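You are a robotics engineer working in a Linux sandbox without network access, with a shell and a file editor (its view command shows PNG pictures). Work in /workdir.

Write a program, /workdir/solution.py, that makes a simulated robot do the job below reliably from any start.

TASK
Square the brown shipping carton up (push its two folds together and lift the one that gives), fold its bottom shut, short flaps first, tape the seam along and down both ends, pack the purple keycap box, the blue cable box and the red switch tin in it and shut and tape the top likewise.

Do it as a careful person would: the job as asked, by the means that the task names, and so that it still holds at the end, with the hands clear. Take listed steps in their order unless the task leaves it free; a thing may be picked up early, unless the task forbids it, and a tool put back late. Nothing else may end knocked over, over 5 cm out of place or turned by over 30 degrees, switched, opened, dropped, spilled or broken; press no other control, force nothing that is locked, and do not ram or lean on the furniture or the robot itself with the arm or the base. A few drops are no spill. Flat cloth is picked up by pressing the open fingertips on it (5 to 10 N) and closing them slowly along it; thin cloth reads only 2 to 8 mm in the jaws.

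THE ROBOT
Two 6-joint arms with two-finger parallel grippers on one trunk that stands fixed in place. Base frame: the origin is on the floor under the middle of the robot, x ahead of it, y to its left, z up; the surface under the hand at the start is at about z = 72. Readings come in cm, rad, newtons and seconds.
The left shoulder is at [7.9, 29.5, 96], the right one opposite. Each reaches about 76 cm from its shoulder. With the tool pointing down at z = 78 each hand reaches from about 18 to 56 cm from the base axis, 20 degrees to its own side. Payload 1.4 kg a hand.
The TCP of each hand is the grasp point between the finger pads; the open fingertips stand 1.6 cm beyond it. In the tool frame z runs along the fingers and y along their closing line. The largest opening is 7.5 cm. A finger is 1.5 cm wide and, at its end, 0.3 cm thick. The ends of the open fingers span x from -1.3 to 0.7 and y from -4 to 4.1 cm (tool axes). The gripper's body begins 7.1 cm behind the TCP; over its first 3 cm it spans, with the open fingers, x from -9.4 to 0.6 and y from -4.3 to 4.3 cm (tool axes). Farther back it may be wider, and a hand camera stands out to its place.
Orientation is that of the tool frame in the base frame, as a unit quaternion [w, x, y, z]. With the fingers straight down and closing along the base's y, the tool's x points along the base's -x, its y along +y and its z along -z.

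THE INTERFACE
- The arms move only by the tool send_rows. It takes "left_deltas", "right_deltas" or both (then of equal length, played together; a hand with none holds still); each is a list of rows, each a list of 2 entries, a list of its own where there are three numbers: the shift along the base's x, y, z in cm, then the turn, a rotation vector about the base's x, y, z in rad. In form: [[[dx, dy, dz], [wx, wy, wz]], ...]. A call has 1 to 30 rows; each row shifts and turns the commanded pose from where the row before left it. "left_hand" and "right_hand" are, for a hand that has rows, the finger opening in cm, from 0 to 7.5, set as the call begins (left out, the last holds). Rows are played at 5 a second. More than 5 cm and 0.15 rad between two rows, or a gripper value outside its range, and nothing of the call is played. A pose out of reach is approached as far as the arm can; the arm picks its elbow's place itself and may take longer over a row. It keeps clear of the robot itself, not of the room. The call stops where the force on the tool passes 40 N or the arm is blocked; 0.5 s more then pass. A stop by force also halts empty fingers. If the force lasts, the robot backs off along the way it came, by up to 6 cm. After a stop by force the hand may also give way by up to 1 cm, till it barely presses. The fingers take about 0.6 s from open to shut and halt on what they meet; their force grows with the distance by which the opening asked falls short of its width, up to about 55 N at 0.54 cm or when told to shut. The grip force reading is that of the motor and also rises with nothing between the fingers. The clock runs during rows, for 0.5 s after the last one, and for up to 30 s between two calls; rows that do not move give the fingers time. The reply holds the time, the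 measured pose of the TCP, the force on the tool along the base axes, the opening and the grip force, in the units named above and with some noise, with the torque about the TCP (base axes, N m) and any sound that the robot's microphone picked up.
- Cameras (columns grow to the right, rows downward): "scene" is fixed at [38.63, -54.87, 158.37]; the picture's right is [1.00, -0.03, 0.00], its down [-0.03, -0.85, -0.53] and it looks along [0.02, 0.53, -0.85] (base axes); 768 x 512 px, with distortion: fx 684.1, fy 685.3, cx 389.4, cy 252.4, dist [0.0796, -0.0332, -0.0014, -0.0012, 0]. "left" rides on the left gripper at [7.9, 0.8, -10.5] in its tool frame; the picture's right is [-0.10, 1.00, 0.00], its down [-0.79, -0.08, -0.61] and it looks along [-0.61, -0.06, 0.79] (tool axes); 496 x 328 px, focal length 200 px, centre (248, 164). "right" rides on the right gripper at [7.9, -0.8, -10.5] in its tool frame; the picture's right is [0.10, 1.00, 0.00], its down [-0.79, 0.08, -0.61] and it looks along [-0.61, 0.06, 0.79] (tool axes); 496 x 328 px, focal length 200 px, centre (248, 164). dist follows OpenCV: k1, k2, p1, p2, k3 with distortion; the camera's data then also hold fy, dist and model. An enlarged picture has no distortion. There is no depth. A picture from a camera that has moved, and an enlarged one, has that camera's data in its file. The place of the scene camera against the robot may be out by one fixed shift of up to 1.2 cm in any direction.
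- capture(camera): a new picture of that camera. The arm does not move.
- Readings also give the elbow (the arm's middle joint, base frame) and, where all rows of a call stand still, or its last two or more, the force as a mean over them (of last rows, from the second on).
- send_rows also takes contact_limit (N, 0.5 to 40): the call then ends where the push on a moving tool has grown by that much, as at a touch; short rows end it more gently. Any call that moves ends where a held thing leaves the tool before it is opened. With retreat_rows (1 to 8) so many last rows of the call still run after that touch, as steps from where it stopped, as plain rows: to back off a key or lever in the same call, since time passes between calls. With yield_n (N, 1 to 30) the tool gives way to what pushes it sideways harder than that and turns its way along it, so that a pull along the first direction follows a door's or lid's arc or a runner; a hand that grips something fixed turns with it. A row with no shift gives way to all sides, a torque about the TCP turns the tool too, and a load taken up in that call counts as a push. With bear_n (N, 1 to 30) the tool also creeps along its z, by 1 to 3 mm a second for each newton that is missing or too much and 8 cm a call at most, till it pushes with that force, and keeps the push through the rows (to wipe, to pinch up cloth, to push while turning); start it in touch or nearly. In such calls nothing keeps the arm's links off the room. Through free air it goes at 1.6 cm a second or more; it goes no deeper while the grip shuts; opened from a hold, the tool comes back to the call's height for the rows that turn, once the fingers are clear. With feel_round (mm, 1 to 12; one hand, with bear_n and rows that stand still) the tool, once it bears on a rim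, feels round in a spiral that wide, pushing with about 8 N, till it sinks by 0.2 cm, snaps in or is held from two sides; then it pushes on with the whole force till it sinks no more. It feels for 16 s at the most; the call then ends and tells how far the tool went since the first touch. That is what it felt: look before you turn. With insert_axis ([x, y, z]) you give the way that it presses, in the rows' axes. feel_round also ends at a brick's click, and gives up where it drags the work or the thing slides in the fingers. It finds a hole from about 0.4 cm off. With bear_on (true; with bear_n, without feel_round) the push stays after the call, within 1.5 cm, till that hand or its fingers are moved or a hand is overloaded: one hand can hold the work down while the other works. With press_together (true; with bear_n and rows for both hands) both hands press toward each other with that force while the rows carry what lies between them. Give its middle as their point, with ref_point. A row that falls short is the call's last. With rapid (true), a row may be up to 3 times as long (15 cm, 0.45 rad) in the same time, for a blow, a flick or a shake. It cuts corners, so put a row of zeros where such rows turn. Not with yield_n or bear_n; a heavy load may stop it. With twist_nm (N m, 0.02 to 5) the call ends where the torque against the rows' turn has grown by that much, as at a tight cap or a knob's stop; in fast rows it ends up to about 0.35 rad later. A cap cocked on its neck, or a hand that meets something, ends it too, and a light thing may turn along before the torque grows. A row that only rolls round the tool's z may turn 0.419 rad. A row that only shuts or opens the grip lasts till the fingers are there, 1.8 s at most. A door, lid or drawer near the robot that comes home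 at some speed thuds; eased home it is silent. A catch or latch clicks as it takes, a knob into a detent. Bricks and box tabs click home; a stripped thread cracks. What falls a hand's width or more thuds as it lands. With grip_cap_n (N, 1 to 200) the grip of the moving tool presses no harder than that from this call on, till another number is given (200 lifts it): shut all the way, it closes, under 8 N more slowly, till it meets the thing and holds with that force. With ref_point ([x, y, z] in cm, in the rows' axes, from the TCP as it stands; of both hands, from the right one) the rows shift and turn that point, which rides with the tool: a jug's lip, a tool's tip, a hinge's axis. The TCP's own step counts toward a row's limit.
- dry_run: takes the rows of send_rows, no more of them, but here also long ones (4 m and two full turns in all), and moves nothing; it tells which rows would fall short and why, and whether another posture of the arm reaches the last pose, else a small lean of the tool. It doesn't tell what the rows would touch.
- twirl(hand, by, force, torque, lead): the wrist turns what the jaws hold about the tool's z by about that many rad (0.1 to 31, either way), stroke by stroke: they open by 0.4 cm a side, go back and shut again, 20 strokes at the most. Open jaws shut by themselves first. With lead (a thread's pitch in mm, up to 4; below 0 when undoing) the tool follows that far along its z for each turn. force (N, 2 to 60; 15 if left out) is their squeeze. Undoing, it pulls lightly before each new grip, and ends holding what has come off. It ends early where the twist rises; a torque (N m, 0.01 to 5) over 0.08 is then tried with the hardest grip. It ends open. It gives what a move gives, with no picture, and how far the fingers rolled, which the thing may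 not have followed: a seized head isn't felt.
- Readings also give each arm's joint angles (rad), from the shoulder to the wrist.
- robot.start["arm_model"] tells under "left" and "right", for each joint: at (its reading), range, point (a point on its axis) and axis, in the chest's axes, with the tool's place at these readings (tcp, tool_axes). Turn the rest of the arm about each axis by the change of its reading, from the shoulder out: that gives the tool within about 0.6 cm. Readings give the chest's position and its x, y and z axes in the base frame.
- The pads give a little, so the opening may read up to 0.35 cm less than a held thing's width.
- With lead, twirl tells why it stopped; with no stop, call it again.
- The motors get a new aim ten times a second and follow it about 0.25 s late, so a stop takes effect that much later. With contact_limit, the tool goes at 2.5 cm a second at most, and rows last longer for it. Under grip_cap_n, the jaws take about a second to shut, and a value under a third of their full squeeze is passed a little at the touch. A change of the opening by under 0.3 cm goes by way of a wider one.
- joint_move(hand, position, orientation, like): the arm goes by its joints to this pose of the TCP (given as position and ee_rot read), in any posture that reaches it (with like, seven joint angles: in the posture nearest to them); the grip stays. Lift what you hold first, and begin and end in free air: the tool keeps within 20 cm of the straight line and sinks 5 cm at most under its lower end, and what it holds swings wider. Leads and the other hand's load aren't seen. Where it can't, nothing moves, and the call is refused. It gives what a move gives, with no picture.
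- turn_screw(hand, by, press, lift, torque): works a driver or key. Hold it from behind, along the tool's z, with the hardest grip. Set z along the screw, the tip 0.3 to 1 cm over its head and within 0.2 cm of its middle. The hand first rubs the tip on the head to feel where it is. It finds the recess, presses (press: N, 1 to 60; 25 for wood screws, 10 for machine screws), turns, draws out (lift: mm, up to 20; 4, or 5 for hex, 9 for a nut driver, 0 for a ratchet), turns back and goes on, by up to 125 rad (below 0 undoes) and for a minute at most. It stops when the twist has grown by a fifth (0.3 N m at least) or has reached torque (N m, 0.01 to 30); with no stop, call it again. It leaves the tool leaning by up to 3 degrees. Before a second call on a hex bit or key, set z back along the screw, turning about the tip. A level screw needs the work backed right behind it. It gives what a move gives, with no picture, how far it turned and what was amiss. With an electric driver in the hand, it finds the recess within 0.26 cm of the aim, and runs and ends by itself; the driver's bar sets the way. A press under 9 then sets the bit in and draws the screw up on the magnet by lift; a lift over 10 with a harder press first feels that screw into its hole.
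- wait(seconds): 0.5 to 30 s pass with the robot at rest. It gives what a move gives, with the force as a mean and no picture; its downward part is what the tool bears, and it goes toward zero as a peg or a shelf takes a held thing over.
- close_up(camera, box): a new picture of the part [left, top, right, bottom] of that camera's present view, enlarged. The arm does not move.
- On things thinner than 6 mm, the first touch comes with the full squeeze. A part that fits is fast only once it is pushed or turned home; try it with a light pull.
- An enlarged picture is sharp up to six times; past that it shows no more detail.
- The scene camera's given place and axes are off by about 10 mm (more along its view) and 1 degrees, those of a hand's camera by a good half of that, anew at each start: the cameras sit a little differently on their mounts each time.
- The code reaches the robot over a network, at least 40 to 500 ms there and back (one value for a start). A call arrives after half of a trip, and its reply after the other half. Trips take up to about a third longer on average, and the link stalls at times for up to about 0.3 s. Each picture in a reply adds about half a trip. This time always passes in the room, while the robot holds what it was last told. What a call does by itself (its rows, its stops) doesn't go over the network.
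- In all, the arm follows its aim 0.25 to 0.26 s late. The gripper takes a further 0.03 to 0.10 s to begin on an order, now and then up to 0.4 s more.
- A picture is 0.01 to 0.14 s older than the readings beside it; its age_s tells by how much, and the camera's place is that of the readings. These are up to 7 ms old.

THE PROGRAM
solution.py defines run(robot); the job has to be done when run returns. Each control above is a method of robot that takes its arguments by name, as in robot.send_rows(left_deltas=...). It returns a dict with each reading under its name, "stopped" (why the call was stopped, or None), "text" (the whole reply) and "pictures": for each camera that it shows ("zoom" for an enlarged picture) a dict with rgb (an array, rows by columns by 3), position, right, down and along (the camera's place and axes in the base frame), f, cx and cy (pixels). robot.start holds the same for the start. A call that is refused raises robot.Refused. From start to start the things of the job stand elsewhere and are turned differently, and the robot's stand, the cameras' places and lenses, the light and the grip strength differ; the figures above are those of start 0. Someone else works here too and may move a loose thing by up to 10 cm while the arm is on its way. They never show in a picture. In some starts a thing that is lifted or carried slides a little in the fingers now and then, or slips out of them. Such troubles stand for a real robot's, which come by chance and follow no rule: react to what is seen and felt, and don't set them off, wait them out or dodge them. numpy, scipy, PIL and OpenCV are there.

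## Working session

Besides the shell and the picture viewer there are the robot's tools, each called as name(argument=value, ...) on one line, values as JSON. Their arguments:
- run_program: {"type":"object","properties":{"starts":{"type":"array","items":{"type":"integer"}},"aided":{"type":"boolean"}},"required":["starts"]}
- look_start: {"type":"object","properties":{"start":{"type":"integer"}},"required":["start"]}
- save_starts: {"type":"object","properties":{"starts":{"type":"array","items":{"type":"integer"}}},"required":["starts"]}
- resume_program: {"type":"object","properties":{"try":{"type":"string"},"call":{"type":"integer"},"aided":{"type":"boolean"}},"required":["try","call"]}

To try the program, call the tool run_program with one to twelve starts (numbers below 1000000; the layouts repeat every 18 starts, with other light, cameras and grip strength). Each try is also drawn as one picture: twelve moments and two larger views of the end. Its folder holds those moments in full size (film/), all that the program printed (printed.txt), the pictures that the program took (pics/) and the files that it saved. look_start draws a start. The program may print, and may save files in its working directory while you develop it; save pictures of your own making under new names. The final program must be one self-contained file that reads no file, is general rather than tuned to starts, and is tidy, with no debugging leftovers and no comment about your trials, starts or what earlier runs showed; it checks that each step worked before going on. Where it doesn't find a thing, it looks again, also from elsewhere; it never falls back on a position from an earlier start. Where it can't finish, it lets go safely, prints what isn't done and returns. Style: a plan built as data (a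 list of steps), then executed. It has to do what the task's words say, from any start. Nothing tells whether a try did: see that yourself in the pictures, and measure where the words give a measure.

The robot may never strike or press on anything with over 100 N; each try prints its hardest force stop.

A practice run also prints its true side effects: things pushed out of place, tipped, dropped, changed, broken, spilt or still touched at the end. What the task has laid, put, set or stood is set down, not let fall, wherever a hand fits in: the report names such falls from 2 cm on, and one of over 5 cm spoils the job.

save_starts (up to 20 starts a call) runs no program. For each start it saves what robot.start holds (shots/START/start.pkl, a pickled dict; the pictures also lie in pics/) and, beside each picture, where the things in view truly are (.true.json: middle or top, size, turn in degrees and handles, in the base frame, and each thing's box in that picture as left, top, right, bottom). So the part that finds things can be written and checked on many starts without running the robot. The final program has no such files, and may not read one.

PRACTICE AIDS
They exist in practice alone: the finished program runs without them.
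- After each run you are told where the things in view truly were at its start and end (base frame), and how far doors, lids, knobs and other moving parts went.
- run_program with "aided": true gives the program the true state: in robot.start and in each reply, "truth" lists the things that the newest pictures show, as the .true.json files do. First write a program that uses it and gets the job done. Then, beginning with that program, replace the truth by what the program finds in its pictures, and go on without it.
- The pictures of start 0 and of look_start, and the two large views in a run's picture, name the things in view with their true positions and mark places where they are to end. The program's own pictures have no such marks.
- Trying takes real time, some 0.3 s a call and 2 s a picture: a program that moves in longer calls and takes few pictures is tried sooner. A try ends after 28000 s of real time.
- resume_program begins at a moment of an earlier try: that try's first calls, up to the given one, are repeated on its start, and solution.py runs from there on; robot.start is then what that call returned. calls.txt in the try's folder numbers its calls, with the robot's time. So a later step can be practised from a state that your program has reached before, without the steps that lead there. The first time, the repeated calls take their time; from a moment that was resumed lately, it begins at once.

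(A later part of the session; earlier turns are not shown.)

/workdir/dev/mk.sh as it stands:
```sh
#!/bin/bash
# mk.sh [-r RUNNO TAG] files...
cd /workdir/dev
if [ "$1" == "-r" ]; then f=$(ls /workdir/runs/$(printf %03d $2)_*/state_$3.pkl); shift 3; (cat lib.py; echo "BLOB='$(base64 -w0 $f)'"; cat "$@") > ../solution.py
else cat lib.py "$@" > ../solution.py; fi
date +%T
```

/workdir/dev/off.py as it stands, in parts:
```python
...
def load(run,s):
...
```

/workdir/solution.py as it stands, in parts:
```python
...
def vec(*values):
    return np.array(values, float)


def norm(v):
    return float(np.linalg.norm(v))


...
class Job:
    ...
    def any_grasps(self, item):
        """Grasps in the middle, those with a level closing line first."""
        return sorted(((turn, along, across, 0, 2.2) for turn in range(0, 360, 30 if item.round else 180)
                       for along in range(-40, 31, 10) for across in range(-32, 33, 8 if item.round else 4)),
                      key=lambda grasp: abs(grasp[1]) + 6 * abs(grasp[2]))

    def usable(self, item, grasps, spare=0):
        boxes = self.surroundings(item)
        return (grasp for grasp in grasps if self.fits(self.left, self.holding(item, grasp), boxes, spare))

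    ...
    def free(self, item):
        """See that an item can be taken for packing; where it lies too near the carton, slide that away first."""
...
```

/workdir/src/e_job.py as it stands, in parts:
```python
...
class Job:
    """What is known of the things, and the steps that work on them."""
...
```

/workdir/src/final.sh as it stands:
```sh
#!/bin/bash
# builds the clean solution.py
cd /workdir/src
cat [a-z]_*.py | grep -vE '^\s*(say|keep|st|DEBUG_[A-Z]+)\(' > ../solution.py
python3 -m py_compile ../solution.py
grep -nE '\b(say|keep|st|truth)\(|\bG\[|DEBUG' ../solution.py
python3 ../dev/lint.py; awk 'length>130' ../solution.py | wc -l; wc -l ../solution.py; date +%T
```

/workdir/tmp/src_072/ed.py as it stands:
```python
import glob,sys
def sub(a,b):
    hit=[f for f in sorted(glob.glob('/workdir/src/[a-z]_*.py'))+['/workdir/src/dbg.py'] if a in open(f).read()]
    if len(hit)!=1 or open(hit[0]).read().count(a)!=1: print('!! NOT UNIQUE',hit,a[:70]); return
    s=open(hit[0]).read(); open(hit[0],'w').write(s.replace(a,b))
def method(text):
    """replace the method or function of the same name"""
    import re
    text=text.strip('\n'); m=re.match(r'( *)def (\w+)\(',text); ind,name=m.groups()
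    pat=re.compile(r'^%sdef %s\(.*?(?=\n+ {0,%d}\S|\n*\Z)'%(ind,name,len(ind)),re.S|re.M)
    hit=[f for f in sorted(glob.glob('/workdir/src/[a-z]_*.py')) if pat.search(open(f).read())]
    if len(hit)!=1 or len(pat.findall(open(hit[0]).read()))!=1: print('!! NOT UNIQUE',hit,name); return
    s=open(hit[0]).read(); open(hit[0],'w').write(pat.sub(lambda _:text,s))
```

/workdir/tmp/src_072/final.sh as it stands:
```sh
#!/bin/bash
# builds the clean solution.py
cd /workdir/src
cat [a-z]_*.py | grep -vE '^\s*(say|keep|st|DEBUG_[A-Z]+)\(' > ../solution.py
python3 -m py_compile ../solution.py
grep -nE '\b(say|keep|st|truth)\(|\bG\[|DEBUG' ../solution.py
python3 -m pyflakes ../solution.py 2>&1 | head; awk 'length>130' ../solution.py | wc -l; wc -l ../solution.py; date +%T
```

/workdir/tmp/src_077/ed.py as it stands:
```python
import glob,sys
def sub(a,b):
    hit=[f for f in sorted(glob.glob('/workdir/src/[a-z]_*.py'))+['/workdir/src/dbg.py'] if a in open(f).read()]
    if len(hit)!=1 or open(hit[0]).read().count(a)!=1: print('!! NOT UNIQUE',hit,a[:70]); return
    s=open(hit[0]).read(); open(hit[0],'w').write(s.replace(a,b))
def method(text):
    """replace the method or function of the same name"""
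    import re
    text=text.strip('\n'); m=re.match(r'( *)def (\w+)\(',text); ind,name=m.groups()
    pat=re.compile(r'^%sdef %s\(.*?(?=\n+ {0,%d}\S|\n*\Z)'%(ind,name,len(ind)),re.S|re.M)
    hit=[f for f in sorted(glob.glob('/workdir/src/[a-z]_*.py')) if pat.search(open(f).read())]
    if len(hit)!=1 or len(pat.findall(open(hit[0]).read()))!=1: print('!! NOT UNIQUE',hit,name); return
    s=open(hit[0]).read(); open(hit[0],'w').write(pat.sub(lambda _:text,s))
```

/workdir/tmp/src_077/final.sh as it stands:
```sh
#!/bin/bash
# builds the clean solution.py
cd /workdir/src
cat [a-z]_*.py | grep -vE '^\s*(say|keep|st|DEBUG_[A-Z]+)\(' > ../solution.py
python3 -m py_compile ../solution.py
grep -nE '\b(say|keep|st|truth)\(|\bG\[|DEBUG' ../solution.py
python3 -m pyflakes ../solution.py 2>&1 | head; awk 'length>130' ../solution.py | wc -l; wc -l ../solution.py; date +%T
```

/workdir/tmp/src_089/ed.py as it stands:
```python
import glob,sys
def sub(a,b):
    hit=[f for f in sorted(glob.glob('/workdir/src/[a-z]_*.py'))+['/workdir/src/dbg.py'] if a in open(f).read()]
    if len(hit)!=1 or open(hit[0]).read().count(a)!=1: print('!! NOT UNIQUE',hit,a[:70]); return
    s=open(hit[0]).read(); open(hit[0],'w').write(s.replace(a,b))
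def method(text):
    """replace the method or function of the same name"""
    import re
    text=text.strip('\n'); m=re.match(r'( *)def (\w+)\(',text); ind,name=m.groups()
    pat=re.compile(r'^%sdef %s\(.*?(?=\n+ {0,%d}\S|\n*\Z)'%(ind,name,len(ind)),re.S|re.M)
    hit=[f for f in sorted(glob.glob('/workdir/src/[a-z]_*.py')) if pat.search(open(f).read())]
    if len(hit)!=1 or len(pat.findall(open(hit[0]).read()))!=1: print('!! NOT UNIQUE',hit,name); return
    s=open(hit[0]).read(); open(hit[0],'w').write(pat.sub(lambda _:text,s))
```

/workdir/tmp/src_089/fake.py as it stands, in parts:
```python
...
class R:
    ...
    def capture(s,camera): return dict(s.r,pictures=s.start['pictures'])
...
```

View /workdir/tmp/s.png

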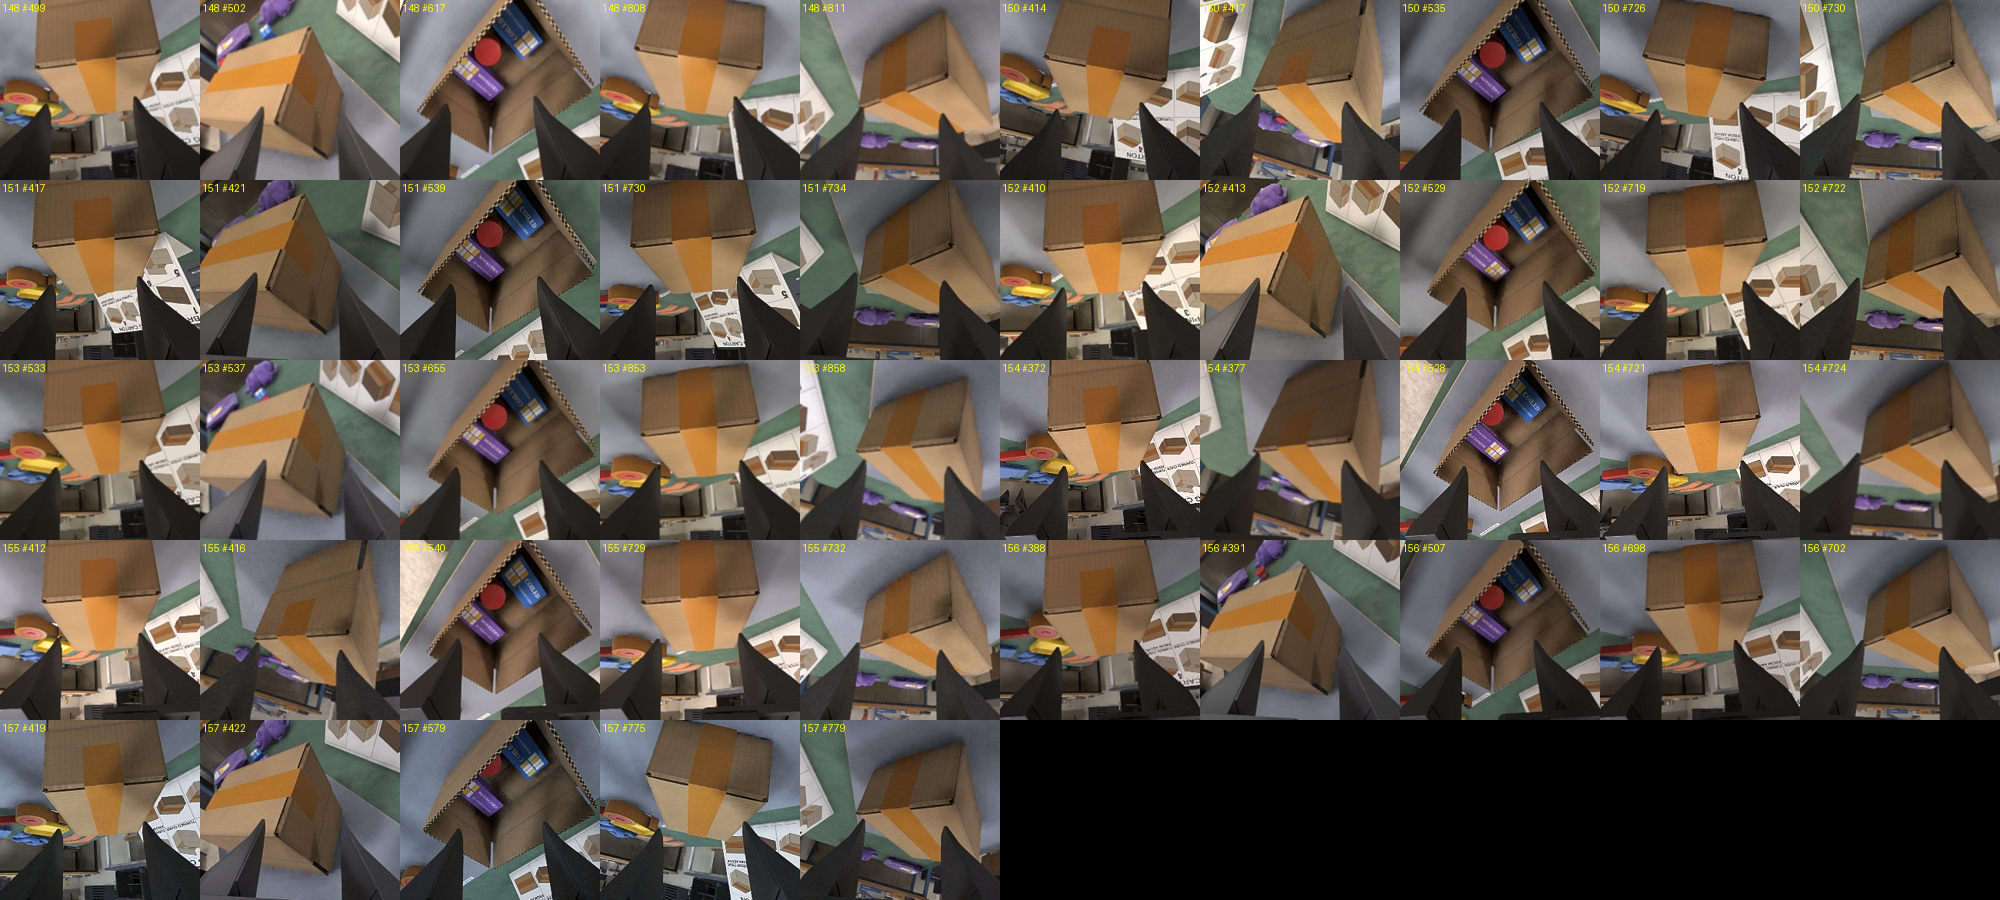

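View /workdir/runs/097_start149/film.png

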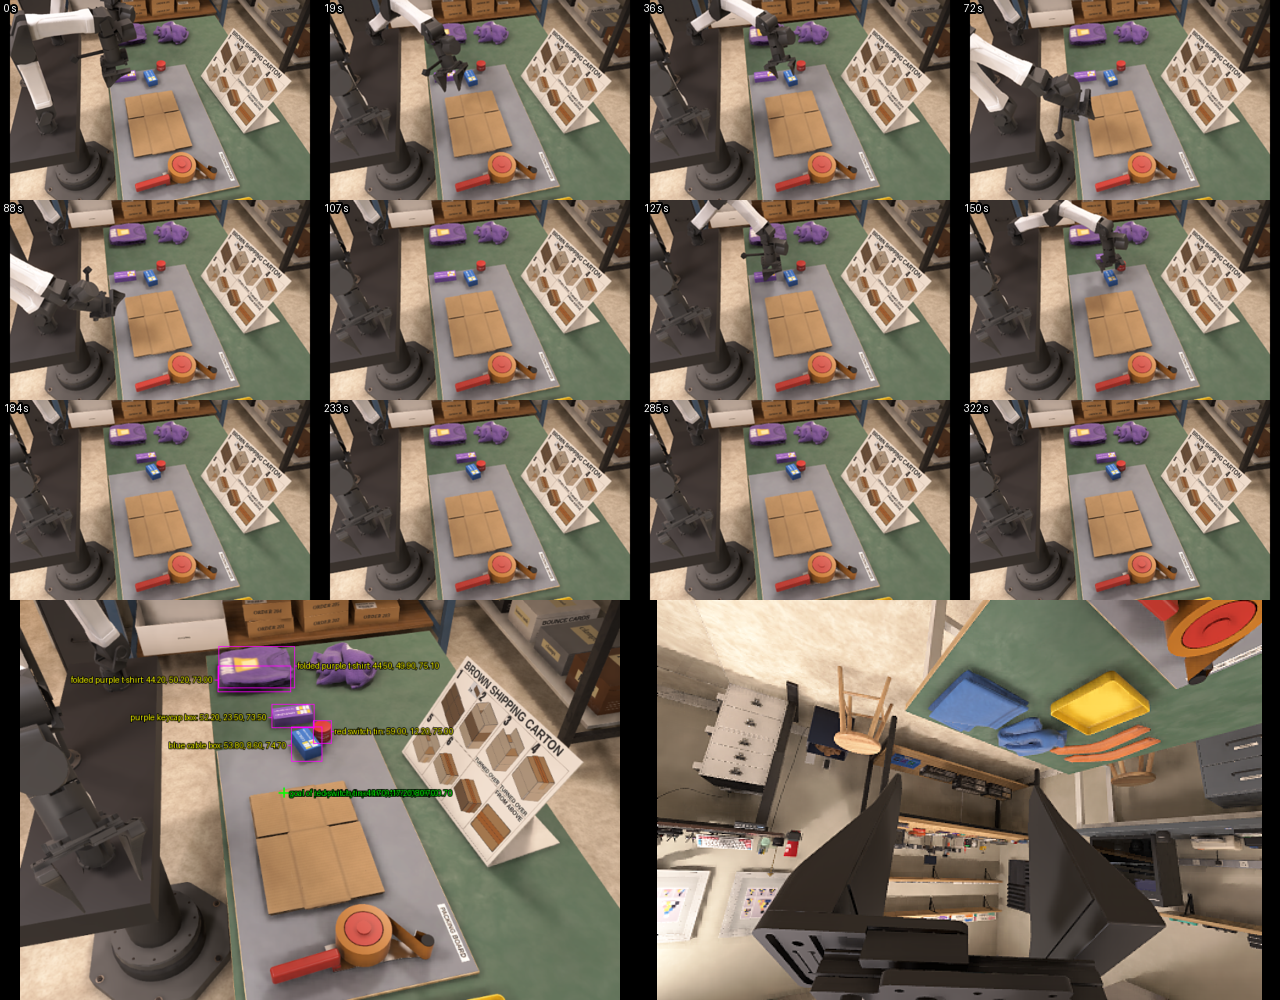

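```bash
cd /workdir && sed -n 1356,1450p solution.py; cat src/mk.sh; ls src; cat dev/off.py | head -40
```

```text
    def shelf_places(self, item):
        """An item as it would lie at each level, bare place clear of the work, the nearest first."""
        others = self.obstacles(BOARD - 10, item.name)
        options = sorted(np.mgrid[26:53:2, 20:46:1.5, 0:360:90].reshape(3, -1).T,
                         key=lambda place: norm(place[:2] - (item.x, item.y)) / 3 - abs(place[0] - SHELF[0]))
        nearest = self.board[0] - 21, self.opening_place()[1] + 36
        for x, y, turn in options:
            points = np.mgrid[-1:1.1:.25, -1:1.1:.5, 0:1].reshape(3, -1).T * item.size / 2 @ rz(turn).T + (x, y, BOARD)
            inside = self.inside_board(points)
            cells = np.rint(((points - (x, y, 0)) * 1.3 + (x, y, 0) - SHELF)[:, :2] * 3).astype(int) + len(self.bare) // 2
            level, on_board = inside.max() < -1, np.median(inside) > 1.8
            cluttered = (self.bare[tuple(cells.T)] < .05) & (inside < -2)
            if (level or on_board) and (points.min(0)[:2] > nearest).all() and cluttered.mean() < .05 \
                    and box_gap(np.c_[points + Z, np.zeros(len(points))], others) > 3.5:
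                yield replace(item, x=x, y=y, turn=turn, lean=vec(-.9 * level, 0, 0))

    def ready(self, item, spare=0):
        """Whether an item lies clear of the work and can be taken for packing."""
        edge = min(centre[1] - np.abs(axes[1]) @ half for centre, axes, half in item.boxes())
        return edge > self.opening_place()[1] + 34 and any(self.usable(item, self.packing_grasps(item), spare))

    def set_aside(self, item):
        """Move an item to where it is out of the way and can be taken for packing."""
        arm = self.left
        turn, along, across, offset, depth = self.pick(item, self.any_grasps(item))
        boxes, load, arm.load = self.surroundings(item), arm.load, None
        for there in self.shelf_places(item):
            pose = self.holding(there, (turn + there.turn * item.round, along, across / 2, offset, depth))
            if arm.margin(pose) > .1 and self.fits(arm, pose, boxes) and self.ready(there, 1):
                break
        else:
            there, pose = item, self.taken_from
        arm.load = load
        self.put_down(*pose)
        vars(item).update(vars(there))
        self.find(item)

    def make_room(self):
        """Set the things to pack aside, the nearest first."""
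        for item in sorted(self.items.values(), key=lambda item: item.x):
            if not self.ready(item):
                self.set_aside(item)
        for item in self.items.values():
            if not self.ready(item):
                raise Trouble(f'the {item.name} could not be set aside')
        self.stand_back()

    # ---- the tape gun

    @staticmethod
    def gun_grasp(gun, hold, grip=Gun.GRIP):
        """The hand's pose on the handle. A gun on its edge is taken a little from above, and turns in the jaws."""
        return gun.centre + gun.axes @ grip, replace(gun, lean=np.clip(gun.lean, -58, 58)).axes @ hold

    def note_hold(self, hold, grip):
        """Note the right hand's orientation and place in the axes of the gun that it holds."""
        self.gun_hold = hold, grip
        self.right.load = 4.2, (vec(-.25, -1.3, 0) - grip) @ hold, carry(Gun.BALLS, -grip @ hold, hold.T)

    def gun_has_slid(self):
        """Look whether the gun has slid along its handle or tipped in the fingers, and note how it sits."""
        picture, (p, R), gun = self.eyes.hand(self.right), self.right.pose, Gun(0, 0, 0)
        pixels = picture.centre + np.mgrid[-150:150:5, -160:-22:4].reshape(2, -1).T
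        red, boxes = picture.sample(picture.tones['red'], pixels) - .5, stack(gun.boxes())
        eye, rays = (picture.pose[0] - p) @ R, picture.rays(pixels, picture.pose) @ R

        def cover(change):
            hold = ry(change[1]) @ TAPING_HOLD
            return red @ (cast(boxes, gun.centre + Gun.GRIP - X * change[0] + hold @ eye, rays @ hold.T)[0] < 99)
        slide, tilt = max(np.mgrid[-2:10:.4, -32:33:4].reshape(2, -1).T, key=cover)
        slid = abs(slide) > 1.3 or abs(tilt) > 17
        if slid:
            self.note_hold(ry(tilt / 2) @ TAPING_HOLD, Gun.GRIP - X * slide)
        return slid

    def carry_gun(self, goal):
        """Bring the gun to a goal low over board and carton, so that it cannot fall far; else by any free way."""
        arm, room, boxes = self.right, self.body.room, self.obstacles(BOARD + 2, Gun.name)
        middles = np.linspace(*[p + R @ arm.load[1] for p, R in (arm.want, goal[:2])], 16)[1:-1]
        turns = [arm.place(q)[1] for q in np.linspace(arm.q, arm.joints(goal), 16)[1:-1]]

        def lowest(middle, R):
            x, y, _ = np.maximum(middle, (0, self.gun.y, 0)) - R @ arm.load[1]
            poses = ((vec(x, y, z), R) for z in BOARD + np.arange(8, 45, 1.2))
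            return next((pose for pose in poses if arm.margin(pose) > .08 and room(arm, arm.joints(pose), boxes) > 2), None)
        ways = [list(map(lowest, middles + np.outer(sin(np.arange(12, 180, 12)), bulge), turns))
                for bulge in ((0, -7, 0), (-5, -5, 0), (-5, -12, 0), (-10, -7, 0))]
        way = min(filter(all, ways), key=lambda way: sum(p[2] for p, _ in way), default=None)
        if not way:
            return self.go(arm, goal)
        heights = maximum_filter1d([p[2] for p, _ in way], 3)
        self.body.move({arm: [(vec(*p[:2], z), R) for (p, R), z in zip(way, heights)] + [goal]})

    def grasp_gun(self, hold):
        """Lift the gun a little by its handle, the right hand having this orientation in the gun's axes."""
#!/bin/bash
# mk.sh [-r RUNDIR TAG] test.py   (dev build)
cd /workdir/src
B=""
if [ "$1" == "-r" ]; then f=$(ls /workdir/runs/$2/state_$3.pkl /workdir/runs/$2_*/state_$3.pkl 2>/dev/null); shift 3; B="BLOB='$(python3 -c "import zlib,base64;print(base64.b64encode(zlib.compress(open('$f','rb').read())).decode())")'"; fi
(cat [a-z]_*.py dbg.py; echo "$B"; cat "$@" tail.py) > ../solution.py
python3 -m py_compile ../solution.py; date +%T
a_geom.py
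b_arms.py
c_things.py
d_vision.py
dbg.py
dry.py
e_job.py
ed.py
f_see.py
fake.py
final.sh
g_items.py
h_gun.py
i_square.py
j_flaps.py
k_tape.py
l_pack.py
log.txt
m_plan.py
mk.sh
sab.py
state_0.pkl
state_1.pkl
t1.py
t2.py
t3.py
t4.py
t5.py
t6.py
tail.py
td.py
v001_blue.jpg
v002_blue.jpg
v003_blue.jpg
v004_blue.jpg
v005_survey.jpg
v006_survey.jpg
v007_survey.jpg
v008_survey.jpg
v009_fail58.jpg
v010_fail58.jpg
v011_fail58.jpg
v012_fail75.jpg
v013_fail75.jpg
v014_fail75.jpg
v015_fail92.jpg
v016_fail92.jpg
v017_fail92.jpg
v018_fail.jpg
v019_fail.jpg
v020_fail.jpg
import sys,os; sys.path.insert(0,'dev')
from M import *
import M
from PIL import Image
np.set_printoptions(linewidth=200,precision=1,suppress=True)
M.g['keep']=M.g['say']=lambda *a:None
num=lambda f:int(os.path.basename(f).split('_')[0])
def load(run,s):
    d='runs/%s_start%d'%(run,s)
    class R: start=pickle.load(open('shots/%d/start.pkl'%s,'rb')); Refused=KeyError
    job=Job(R()); mount={}
    for a in job.body.arms:
        P=Picture(a.name,R.start['pictures'][a.name]); p,Q=a.chain(a.read)[2]; mount[a.name]=(P.given[0]-p)@Q,Q.T@P.given[1]
    def pic(n):
        f=glob.glob(d+'/pics/%03d_*.json'%n)[0]; j=json.load(open(f)); j['rgb']=np.array(Image.open(f[:-4]+'png').convert('RGB')); cam=f[:-5].split('_')[-1]
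        if cam=='zoom': return job.eyes.develop('scene',j)
        a=getattr(job,cam); e,C=Picture(cam,j).given; Q=C@mount[cam][1].T; old=a.read; a.read=a.inverse(e-Q@mount[cam][0],Q)
        err=norm(a.chain(a.read)[2][0]-(e-Q@mount[cam][0])); assert err<.3,(n,err,a.read)
        P=job.eyes.develop(cam,j); a.read=old; return P
    its={c:iter(sorted(n for n in map(num,glob.glob(d+'/pics/*_%s.json'%c)) if n)) for c in('left','right','zoom')}
    job.stand_back=job.go=job.body.travel=lambda *a:None
    job.stand_back=lambda:[setattr(a,k,a.joints(a.away)) for a in job.body.arms for k in('read','q')]; job.viewpoints=lambda a,*_:[a.q]*8
    job.eyes.scene=lambda:pic(next(its['zoom'])); job.eyes.hand=lambda a:pic(next(its[a.name]))
    fr=[a.friction for a in job.body.arms]; job.calibrate()
    for a,f in zip(job.body.arms,fr): a.friction=f; a.q=a.read=a.joints(a.away); a.want=a.place(a.q)
    del job.viewpoints,job.stand_back,job.go,job.body.travel,job.eyes.scene,job.eyes.hand
    return job,pic
```

```bash
cd /workdir && grep -n "def pack" -A50 src/l_pack.py | head -80; grep -n "def obstacles" -A14 src/e_job.py; grep -n "ITEMS = " -A4 src/c_things.py; cat dev/M.py; cat > /tmp/t.py <<'EOF'
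import sys,pickle,time; sys.path.insert(0,'/workdir')
from solution import *
import glob
class R: start=pickle.load(open(sorted(glob.glob('/workdir/shots/*/start.pkl'))[0],'rb')); Refused=KeyError
job=Job(R())
job.board=vec(52.1,-24.6,1)
print(job.items)
P,B,T=job.items.values()
P.x,P.y,P.turn=52.2,23.5,181;B.x,B.y,B.turn=53.8,8.6,105;T.x,T.y,T.turn=59,12.2,0
for it in B,T:
    t=time.time(); print(it.name,list(job.usable(it,job.any_grasps(it)))[:3],time.time()-t)
for off in 1.5,2.5,3:
    print(off,list(job.usable(B,[(a,b,c,off,e) for a,b,c,d,e in job.any_grasps(B)]))[:3])
EOF
python3 /tmp/t.py
```

```text
66:    def packed(self, item):
67-        """Whether the left hand, from above, sees an item's colour through the carton's mouth."""
68-        picture = self.peer(self.left, self.carton.centre)
69-        points = np.array([self.carton.at(across, along, item.size[2] - 9.1)
70-                           for across in np.arange(-7, 7.1, .5) for along in np.arange(-10, 10.1, .5)])
71-        area = picture.sample(picture.tones[item.tone] * picture.free, picture.project(points)).sum() / 4
72-        say(item.tone, area); keep('in', picture)
73-        return area > 5
74-
75-    def free(self, item):
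76-        """See that an item can be taken for packing; where it lies too near the carton, slide that away first."""
77-        carton = self.carton
78-
79-        def helps(place):
80-            way = [replace(carton, x=x, y=y, turn=turn) for x, y, turn in np.linspace(carton.place, place, 6)]
81-            gaps = [box_gap(np.array([[*item.centre, 0]]), stack(there.boxes())) for there in way]
82-            self.carton = way[-1]
83-            within_reach = any(self.usable(item, self.any_grasps(item), .5))
84-            self.carton = carton
85-            return within_reach and min(gaps[1:]) > min(gaps[0], 7)
86-        if self.on_its_way is item:
87-            self.find(item)
88-        if not self.ready(item):
89-            if not any(self.usable(item, self.any_grasps(item))):
90-                for place in islice(filter(helps, OUT_OF_THE_WAY), 1):
91-                    self.slide_carton(place)
92-                    self.go(self.right, self.right.away)
93-            self.set_aside(item)
94-
95:    def pack(self, name):
96-        """See that an item gets into the carton; one that was lost on the way may be there already."""
97-        item = self.items[name]
98-        self.see_carton(5)
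99-        self.go(self.right, self.right.away)
100-        if not (self.on_its_way is item and self.packed(item)):
101-            self.free(item)
102-            self.have_at(PACK_AT)
103-            self.go(self.right, self.right.away)
104-            self.put_in(item)
105-            if not self.packed(item):
106-                raise Trouble(f'the {name} is not in the carton')
107-        del self.items[name]
108-
109-    def put_in(self, item):
110-        """Take an item and set it down in its place in the carton."""
111-        arm, body = self.left, self.body
112-        depth = self.pick(item, self.packing_grasps(item))[4]
113-        self.on_its_way = item
114-        self.approach(self.see_carton, lambda: {arm: self.way_in(item, depth)[0]}, None)
115-        way = self.way_in(item, depth)
116-        self.check_grip(arm, item.size[1], item.name)
117-        body.move({arm: way[0]})
118-        body.settle(arm)
119-        body.move({arm: way[:-1]}, step=1.2)
120-        body.move({arm: way[-1]}, step=.4)
121-        st(arm, G['T'].get(item.name, {}).get('centre'))
122-        arm.load = None
123-        body.grip(arm, item.size[1] + .9)
124-        body.move({arm: way[::-1]}, step=2)
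125-
31:    def obstacles(self, floor=BOARD + 6, but=''):
32-        """The carton, all that lies on the table, and whatever stands behind the board."""
33-        boxes = [(vec(60, 0, floor - 50), np.eye(3), (100, 200, 50))]
34-        if self.board is not None:
35-            axes = rz(self.board[2])
36-            behind = vec(*self.board[:2], BOARD) + axes @ (X * 25 + ry(25) @ (10, 0, 15))
37-            boxes += [(behind, axes @ ry(25), (10, 24, 15))] + self.carton.boxes()
38-        things = [thing for thing in (self.gun, *self.items.values()) if thing.x is not None and thing.name != but]
39-        return stack(boxes + [box for thing in things for box in thing.bulk()])
40-
41-    def go(self, arm, goal, gap=None):
42-        self.body.travel(arm, goal, self.obstacles(), gap)
43-
44-    def stand_back(self):
45-        for arm in sorted(self.body.arms, key=lambda arm: -arm.pose[0][2]):
import runpy,json,glob,numpy as np,io,pickle
_M=runpy.run_path('/workdir/tmp/dev.py'); g=_M['run'].__globals__; globals().update({k:v for k,v in g.items() if not k.startswith('__')})
def qof(f):
    j=json.load(open(f)); s=1 if 'left' in f else -1; a=Arm('a',s)
    C=frame(vec(*j['along']),vec(*j['right'])); T=frame(vec(-.61,-.06*s,.79),vec(-.1*s,1,0)); R=C@T.T
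    a.gap=7.5; return a,a.inverse(vec(*j['position'])-R@(7.9,.8*s,-10.5),R)
def state(run,tag):
    ds,n,T=U(open(glob.glob('/workdir/runs/%s*/state_%s.pkl'%(run,tag))[0] if '_' not in run else '/workdir/runs/%s/state_%s.pkl'%(run,tag),'rb')).load()
    job,eyes,body,l,r=os_=[c.__new__(c) for c in(Job,Eyes,Body,Arm,Arm)]
    for o,d in zip(os_,ds): o.__dict__.update(d)
    job.body=eyes.body=body; job.eyes=eyes; job.left=body.left=l; job.right=body.right=r; body.arms=(l,r); job.T=T; return job
{'purple keycap box': Item(name='purple keycap box', tone='purple', size=(11.5, 5.2, 3.0), slot=-6.0, x=None, y=None, turn=0.0, lean=array([0., 0., 0.])), 'blue cable box': Item(name='blue cable box', tone='blue', size=(9.0, 5.0, 3.6), slot=6.0, x=None, y=None, turn=0.0, lean=array([0., 0., 0.])), 'red switch tin': Item(name='red switch tin', tone='red', size=(5.2, 5.2, 4.2), slot=0.0, x=None, y=None, turn=0.0, lean=array([0., 0., 0.]))}Traceback (most recent call last):
  File "/tmp/t.py", line 11, in <module>
    t=time.time(); print(it.name,list(job.usable(it,job.any_grasps(it)))[:3],time.time()-t)
                                      ~~~~~~~~~~^^^^^^^^^^^^^^^^^^^^^^^
  File "/workdir/solution.py", line 1308, in usable
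    boxes = self.surroundings(item)
  File "/workdir/solution.py", line 1280, in surroundings
    return self.obstacles(BOARD - 1.5, item.name)
           ~~~~~~~~~~~~~~^^^^^^^^^^^^^^^^^^^^^^^^
  File "/workdir/solution.py", line 1007, in obstacles
    boxes += [(behind, axes @ ry(25), (10, 24, 15))] + self.carton.boxes()
                                                       ^^^^^^^^^^^^^^^^^
AttributeError: 'NoneType' object has no attribute 'boxes'
```

```bash
cd /workdir && sed -i 's/^job.board=.*/job.board=vec(52.1,-24.6,1); job.carton=type("C",(),{"boxes":lambda s:[]})()/' /tmp/t.py && python3 /tmp/t.py | tail -5
```

```text
blue cable box [] 0.07379508018493652
red switch tin [(0, -20, 0, 0, 2.2), (0, -30, 0, 0, 2.2), (30, -30, 0, 0, 2.2)] 0.31317138671875
1.5 []
2.5 []
3 []
```

```bash
cd /workdir/src && cat > /tmp/e.py <<'EOF'
from ed import *
sub('''    def set_aside(self, item):
        """Move an item to where it is out of the way and can be taken for packing."""
        arm = self.left
''','''    def takeable(self, item, spare=0):
        return any(self.usable(item, self.any_grasps(item), spare))

    def set_aside(self, item):
        """Move an item to where it is out of the way and can be taken for packing. A neighbour that hems it in goes first."""
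        arm = self.left
        for other in self.items.values():
            if 0 < norm(other.centre - item.centre) < 13 and not self.takeable(item) and self.takeable(other):
                self.set_aside(other)
''')
sub('within_reach = any(self.usable(item, self.any_grasps(item), .5))','within_reach = self.takeable(item, .5)')
sub('''            if not any(self.usable(item, self.any_grasps(item))):''','''            if not self.takeable(item):''')
EOF
PYTHONPATH=.:$PYTHONPATH python3 /tmp/e.py; ./final.sh; cd ..; cp solution.py tmp/solution_099.py; diff tmp/solution_097.py solution.py; for d in runs/097_*; do echo $d $(stat -c %y $d/pics/000_left.png | cut -c12-19) $(stat -c %y $d/film.png| cut -c12-19); done; tail -4 runs/097_start149/calls.txt | cut -c1-150; printf '\n\nPLAN, TIDYING = PLAN[:3], TIDYING[1:]\n' >> solution.py
```

```text
unused top: ['OUTER']
attrs stored only: set()
0
2235 ../solution.py
22:35:46
1376a1377,1379
>     def takeable(self, item, spare=0):
>         return any(self.usable(item, self.any_grasps(item), spare))
> 
1378c1381
<         """Move an item to where it is out of the way and can be taken for packing."""
---
>         """Move an item to where it is out of the way and can be taken for packing. A neighbour that hems it in goes first."""
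1379a1383,1385
>         for other in self.items.values():
>             if 0 < norm(other.centre - item.centre) < 13 and not self.takeable(item) and self.takeable(other):
>                 self.set_aside(other)
2091c2097
<             within_reach = any(self.usable(item, self.any_grasps(item), .5))
---
>             within_reach = self.takeable(item, .5)
2097c2103
<             if not any(self.usable(item, self.any_grasps(item))):
---
>             if not self.takeable(item):
runs/097_start148 00:00:00 00:00:00
runs/097_start149 00:00:00 00:00:00
runs/097_start150 00:00:00 00:00:00
runs/097_start151 00:00:00 00:00:00
runs/097_start152 00:00:00 00:00:00
runs/097_start153 00:00:00 00:00:00
runs/097_start154 00:00:00 00:00:00
runs/097_start155 00:00:00 00:00:00
runs/097_start156 00:00:00 00:00:00
runs/097_start157 00:00:00 00:00:00
131 308.3 s close_up
132 314.9 s send_rows
133 315.2 s capture
134 322.1 s send_rows
```

resume_program(try="097_start149", call=134)

```text
start 149: the program crashed; ended at 322 s after 0 calls; force stops 0; side effects: none; picture: runs/098_start149/film.png
truly, at the start (base frame, cm): purple keycap box middle [38.4, 8.3, 74.4], turned 178.0 degrees; brown shipping carton inside top [44.7, -17.2, 80.7], turned -89.0 degrees; blue cable box middle [51.5, 3.7, 74.7], turned 100.0 degrees; red switch tin middle [59.0, 12.2, 75.0], turned -10.0 degrees; brown shipping carton front bottom flap middle [40.3, -17.3, 73.1], turned to 0.0 degrees (shut 90.0, open 0.0); brown shipping carton left bottom flap middle [40.6, -14.3, 73.7], turned to 0.0 degrees (shut 90.0, open 0.0); brown shipping carton back bottom flap middle [40.6, -32.3, 74.0], turned to 0.0 degrees (shut 90.0, open 0.0); brown shipping carton right bottom flap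 middle [41.0, -35.3, 73.3], turned to -0.0 degrees (shut 90.0, open 0.0); brown shipping carton left wall middle [48.9, -14.1, 73.7], turned to 2.0 degrees (shut 90.0, open 0.0); brown shipping carton back wall middle [49.2, -32.1, 74.0], turned to 178.0 degrees (shut 90.0, open 0.0); brown shipping carton right wall middle [49.3, -35.2, 73.3], turned to 2.0 degrees (shut 90.0, open 0.0); packing board middle [52.1, -24.6, 72.4], turned -89.0 degrees; brown shipping carton left top flap middle [57.1, -14.0, 73.7], turned to 0.0 degrees (shut 90.0, open 0.0); brown shipping carton front top flap middle [57.5, -17.0, 73.1], turned to 0.0 degrees (shut 90.0, open 0.0); brown shipping carton back top flap middle [57.8, -32.0, 74.0], turned to 0.0 degrees (shut 90.0, open 0.0); brown shipping carton right top flap middle [57.5, -35.0, 73.3], turned to -0.0 degrees (shut 90.0, open 0.0)
truly, at the end (base frame, cm): purple keycap box middle [52.2, 23.5, 73.5], turned -179.0 degrees; brown shipping carton inside top [44.7, -17.2, 80.7], turned -89.0 degrees; blue cable box middle [53.8, 8.6, 74.7], turned 105.0 degrees; red switch tin middle [59.0, 12.2, 75.0], turned -10.0 degrees; folded purple t-shirt middle [44.5, 49.9, 75.1], turned -89.0 degrees; folded purple t-shirt middle [44.2, 50.2, 73.0], turned -91.0 degrees
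truly, parts that move: brown shipping carton front bottom flap turns from 90 (shut) to 0 (open) degrees: 0 at the start, 0 to 0 on the way, 0 at the end; brown shipping carton left bottom flap turns from 90 (shut) to 0 (open) degrees: 0 at the start, 0 to 0 on the way, 0 at the end; brown shipping carton back bottom flap turns from 90 (shut) to 0 (open) degrees: 0 at the start, 0 to 0 on the way, 0 at the end; brown shipping carton right bottom flap turns from 90 (shut) to 0 (open) degrees: -0 at the start, -0 to -0 on the way, -0 at the end; brown shipping carton left wall turns from 90 (shut) to 0 (open) degrees: 2 at the start, 2 to 2 on the way, 2 at the end; brown shipping carton back wall turns from 90 (shut) to 0 (open) degrees: 178 at the start, 178 to 178 on the way, 178 at the end; brown shipping carton right wall turns from 90 (shut) to 0 (open) degrees: 2 at the start, 2 to 2 on the way, 2 at the end; brown shipping carton left top flap turns from 90 (shut) to 0 (open) degrees: 0 at the start, 0 to 0 on the way, 0 at the end
Traceback (most recent call last):
  File "solution.py", line 2232, in run
    job = Job(robot)
  File "solution.py", line 989, in __init__
    self.body = Body(robot)
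                ~~~~^^^^^^^
  File "solution.py", line 293, in __init__
    arm.choose_rest(vec(*robot.start['pictures']['scene']['position']))
                         ~~~~~~~~~~~~~~~~~~~~~~~^^^^^^^^^
KeyError: 'scene'
```

```bash
cd /workdir; cp tmp/solution_099.py solution.py; md5sum solution.py
```

```text
ca78c399a3d3c01b62af68da891ab52c  solution.py
```

```bash
cd /workdir; grep -n "\.start\b" solution.py; grep -n "\.x = None\|\.x, .* = None" solution.py; cat >> solution.py <<'EOF'


PLAN, TIDYING = PLAN[:3] + [('free', lambda job: [job.free(item) for item in job.items.values()])], TIDYING[1:]
_run = run


def run(robot):
    robot.start.setdefault('pictures', {})
    for camera in 'scene', 'left', 'right':
        robot.start['pictures'][camera] = robot.capture(camera=camera)['pictures'][camera]
    _run(robot)
EOF
```

```text
289:        self.note(robot.start)
293:            arm.choose_rest(vec(*robot.start['pictures']['scene']['position']))
902:        self.overview = Picture('scene', body.robot.start['pictures']['scene'])
```

resume_program(try="097_start149", call=134)

```text
start 149: the program ran to its end; ended at 495 s after 87 calls; force stops 0; side effects: none; picture: runs/099_start149/film.png
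truly, at the start (base frame, cm): purple keycap box middle [38.4, 8.3, 74.4], turned 178.0 degrees; brown shipping carton inside top [44.7, -17.2, 80.7], turned -89.0 degrees; blue cable box middle [51.5, 3.7, 74.7], turned 100.0 degrees; red switch tin middle [59.0, 12.2, 75.0], turned -10.0 degrees; brown shipping carton front bottom flap middle [40.3, -17.3, 73.1], turned to 0.0 degrees (shut 90.0, open 0.0); brown shipping carton left bottom flap middle [40.6, -14.3, 73.7], turned to 0.0 degrees (shut 90.0, open 0.0); brown shipping carton back bottom flap middle [40.6, -32.3, 74.0], turned to 0.0 degrees (shut 90.0, open 0.0); brown shipping carton right bottom flap middle [41.0, -35.3, 73.3], turned to -0.0 degrees (shut 90.0, open 0.0); brown shipping carton left wall middle [48.9, -14.1, 73.7], turned to 2.0 degrees (shut 90.0, open 0.0); brown shipping carton back wall middle [49.2, -32.1, 74.0], turned to 178.0 degrees (shut 90.0, open 0.0); brown shipping carton right wall middle [49.3, -35.2, 73.3], turned to 2.0 degrees (shut 90.0, open 0.0); packing board middle [52.1, -24.6, 72.4], turned -89.0 degrees; brown shipping carton left top flap middle [57.1, -14.0, 73.7], turned to 0.0 degrees (shut 90.0, open 0.0); brown shipping carton front top flap middle [57.5, -17.0, 73.1], turned to 0.0 degrees (shut 90.0, open 0.0); brown shipping carton back top flap middle [57.8, -32.0, 74.0], turned to 0.0 degrees (shut 90.0, open 0.0); brown shipping carton right top flap middle [57.5, -35.0, 73.3], turned to -0.0 degrees (shut 90.0, open 0.0)
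truly, at the end (base frame, cm): brown shipping carton middle [48.9, -17.2, 73.1], turned -89.0 degrees; purple keycap box middle [52.2, 23.5, 73.5], turned -179.0 degrees; brown shipping carton inside top [44.7, -17.2, 80.7], turned -89.0 degrees; blue cable box middle [39.1, 22.7, 73.8], turned 88.0 degrees; red switch tin middle [51.0, 33.1, 74.1], turned -7.0 degrees; folded purple t-shirt middle [44.5, 49.9, 75.1], turned -89.0 degrees; folded purple t-shirt middle [44.2, 50.2, 73.0], turned -91.0 degrees
truly, parts that move: brown shipping carton front bottom flap turns from 90 (shut) to 0 (open) degrees: 0 at the start, 0 to 0 on the way, 0 at the end; brown shipping carton left bottom flap turns from 90 (shut) to 0 (open) degrees: 0 at the start, 0 to 0 on the way, 0 at the end; brown shipping carton back bottom flap turns from 90 (shut) to 0 (open) degrees: 0 at the start, 0 to 0 on the way, 0 at the end; brown shipping carton right bottom flap turns from 90 (shut) to 0 (open) degrees: -0 at the start, -0 to -0 on the way, -0 at the end; brown shipping carton left wall turns from 90 (shut) to 0 (open) degrees: 2 at the start, 2 to 2 on the way, 2 at the end; brown shipping carton back wall turns from 90 (shut) to 0 (open) degrees: 178 at the start, 178 to 178 on the way, 178 at the end; brown shipping carton right wall turns from 90 (shut) to 0 (open) degrees: 2 at the start, 2 to 2 on the way, 2 at the end; brown shipping carton left top flap turns from 90 (shut) to 0 (open) degrees: 0 at the start, 0 to 0 on the way, 0 at the end
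The carton is packed and taped.
```

```bash
cd /workdir; cp tmp/solution_097.py solution.py; md5sum solution.py
```

```text
eca6724ddbe96836c48a7b793b908db4  solution.py
```

```bash
cd /workdir; cp tmp/solution_099.py solution.py; python3 -m py_compile solution.py && python3 -c "import solution; print(len(solution.PLAN), len(solution.TIDYING))"; diff tmp/solution_097.py solution.py | grep -c '^[<>]'; grep -nEi 'open\(|pickle|imwrite|truth|debug|_run\b|trial|start [0-9]' solution.py; head -22 solution.py; tail -6 solution.py
```

```text
23 2
12
1666:        def break_open():
1686:            break_open()
"""Square a flat carton, fold and tape its bottom, pack three things in it, fold and tape its top.

Lengths are in cm, forces in newtons, joint angles in radians and all other angles in degrees.
A pose is (position, rotation matrix). A goal is a pose, with the push of the tool as an optional third entry.
"""
import re
from contextlib import suppress
from dataclasses import dataclass, field, replace
from itertools import dropwhile, islice

import cv2
import numpy as np
from scipy.ndimage import maximum_filter1d
from scipy.optimize import lsq_linear
from scipy.spatial.transform import Rotation

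X, Y, Z = np.eye(3)
DOWN = np.diag([-1., 1, -1])
BOARD = 72.9                # the work frame is calibrated so that the packing board's top lies at this height


class Trouble(Exception):

def run(robot):
    job = Job(robot)
    undone = list(dropwhile(lambda step: attempt(job, *step), PLAN))
    undone += [step for step in TIDYING if not attempt(job, *step)]
    print('Not done: ' + '; '.join(name for name, *_ in undone) if undone else 'The carton is packed and taped.')
```

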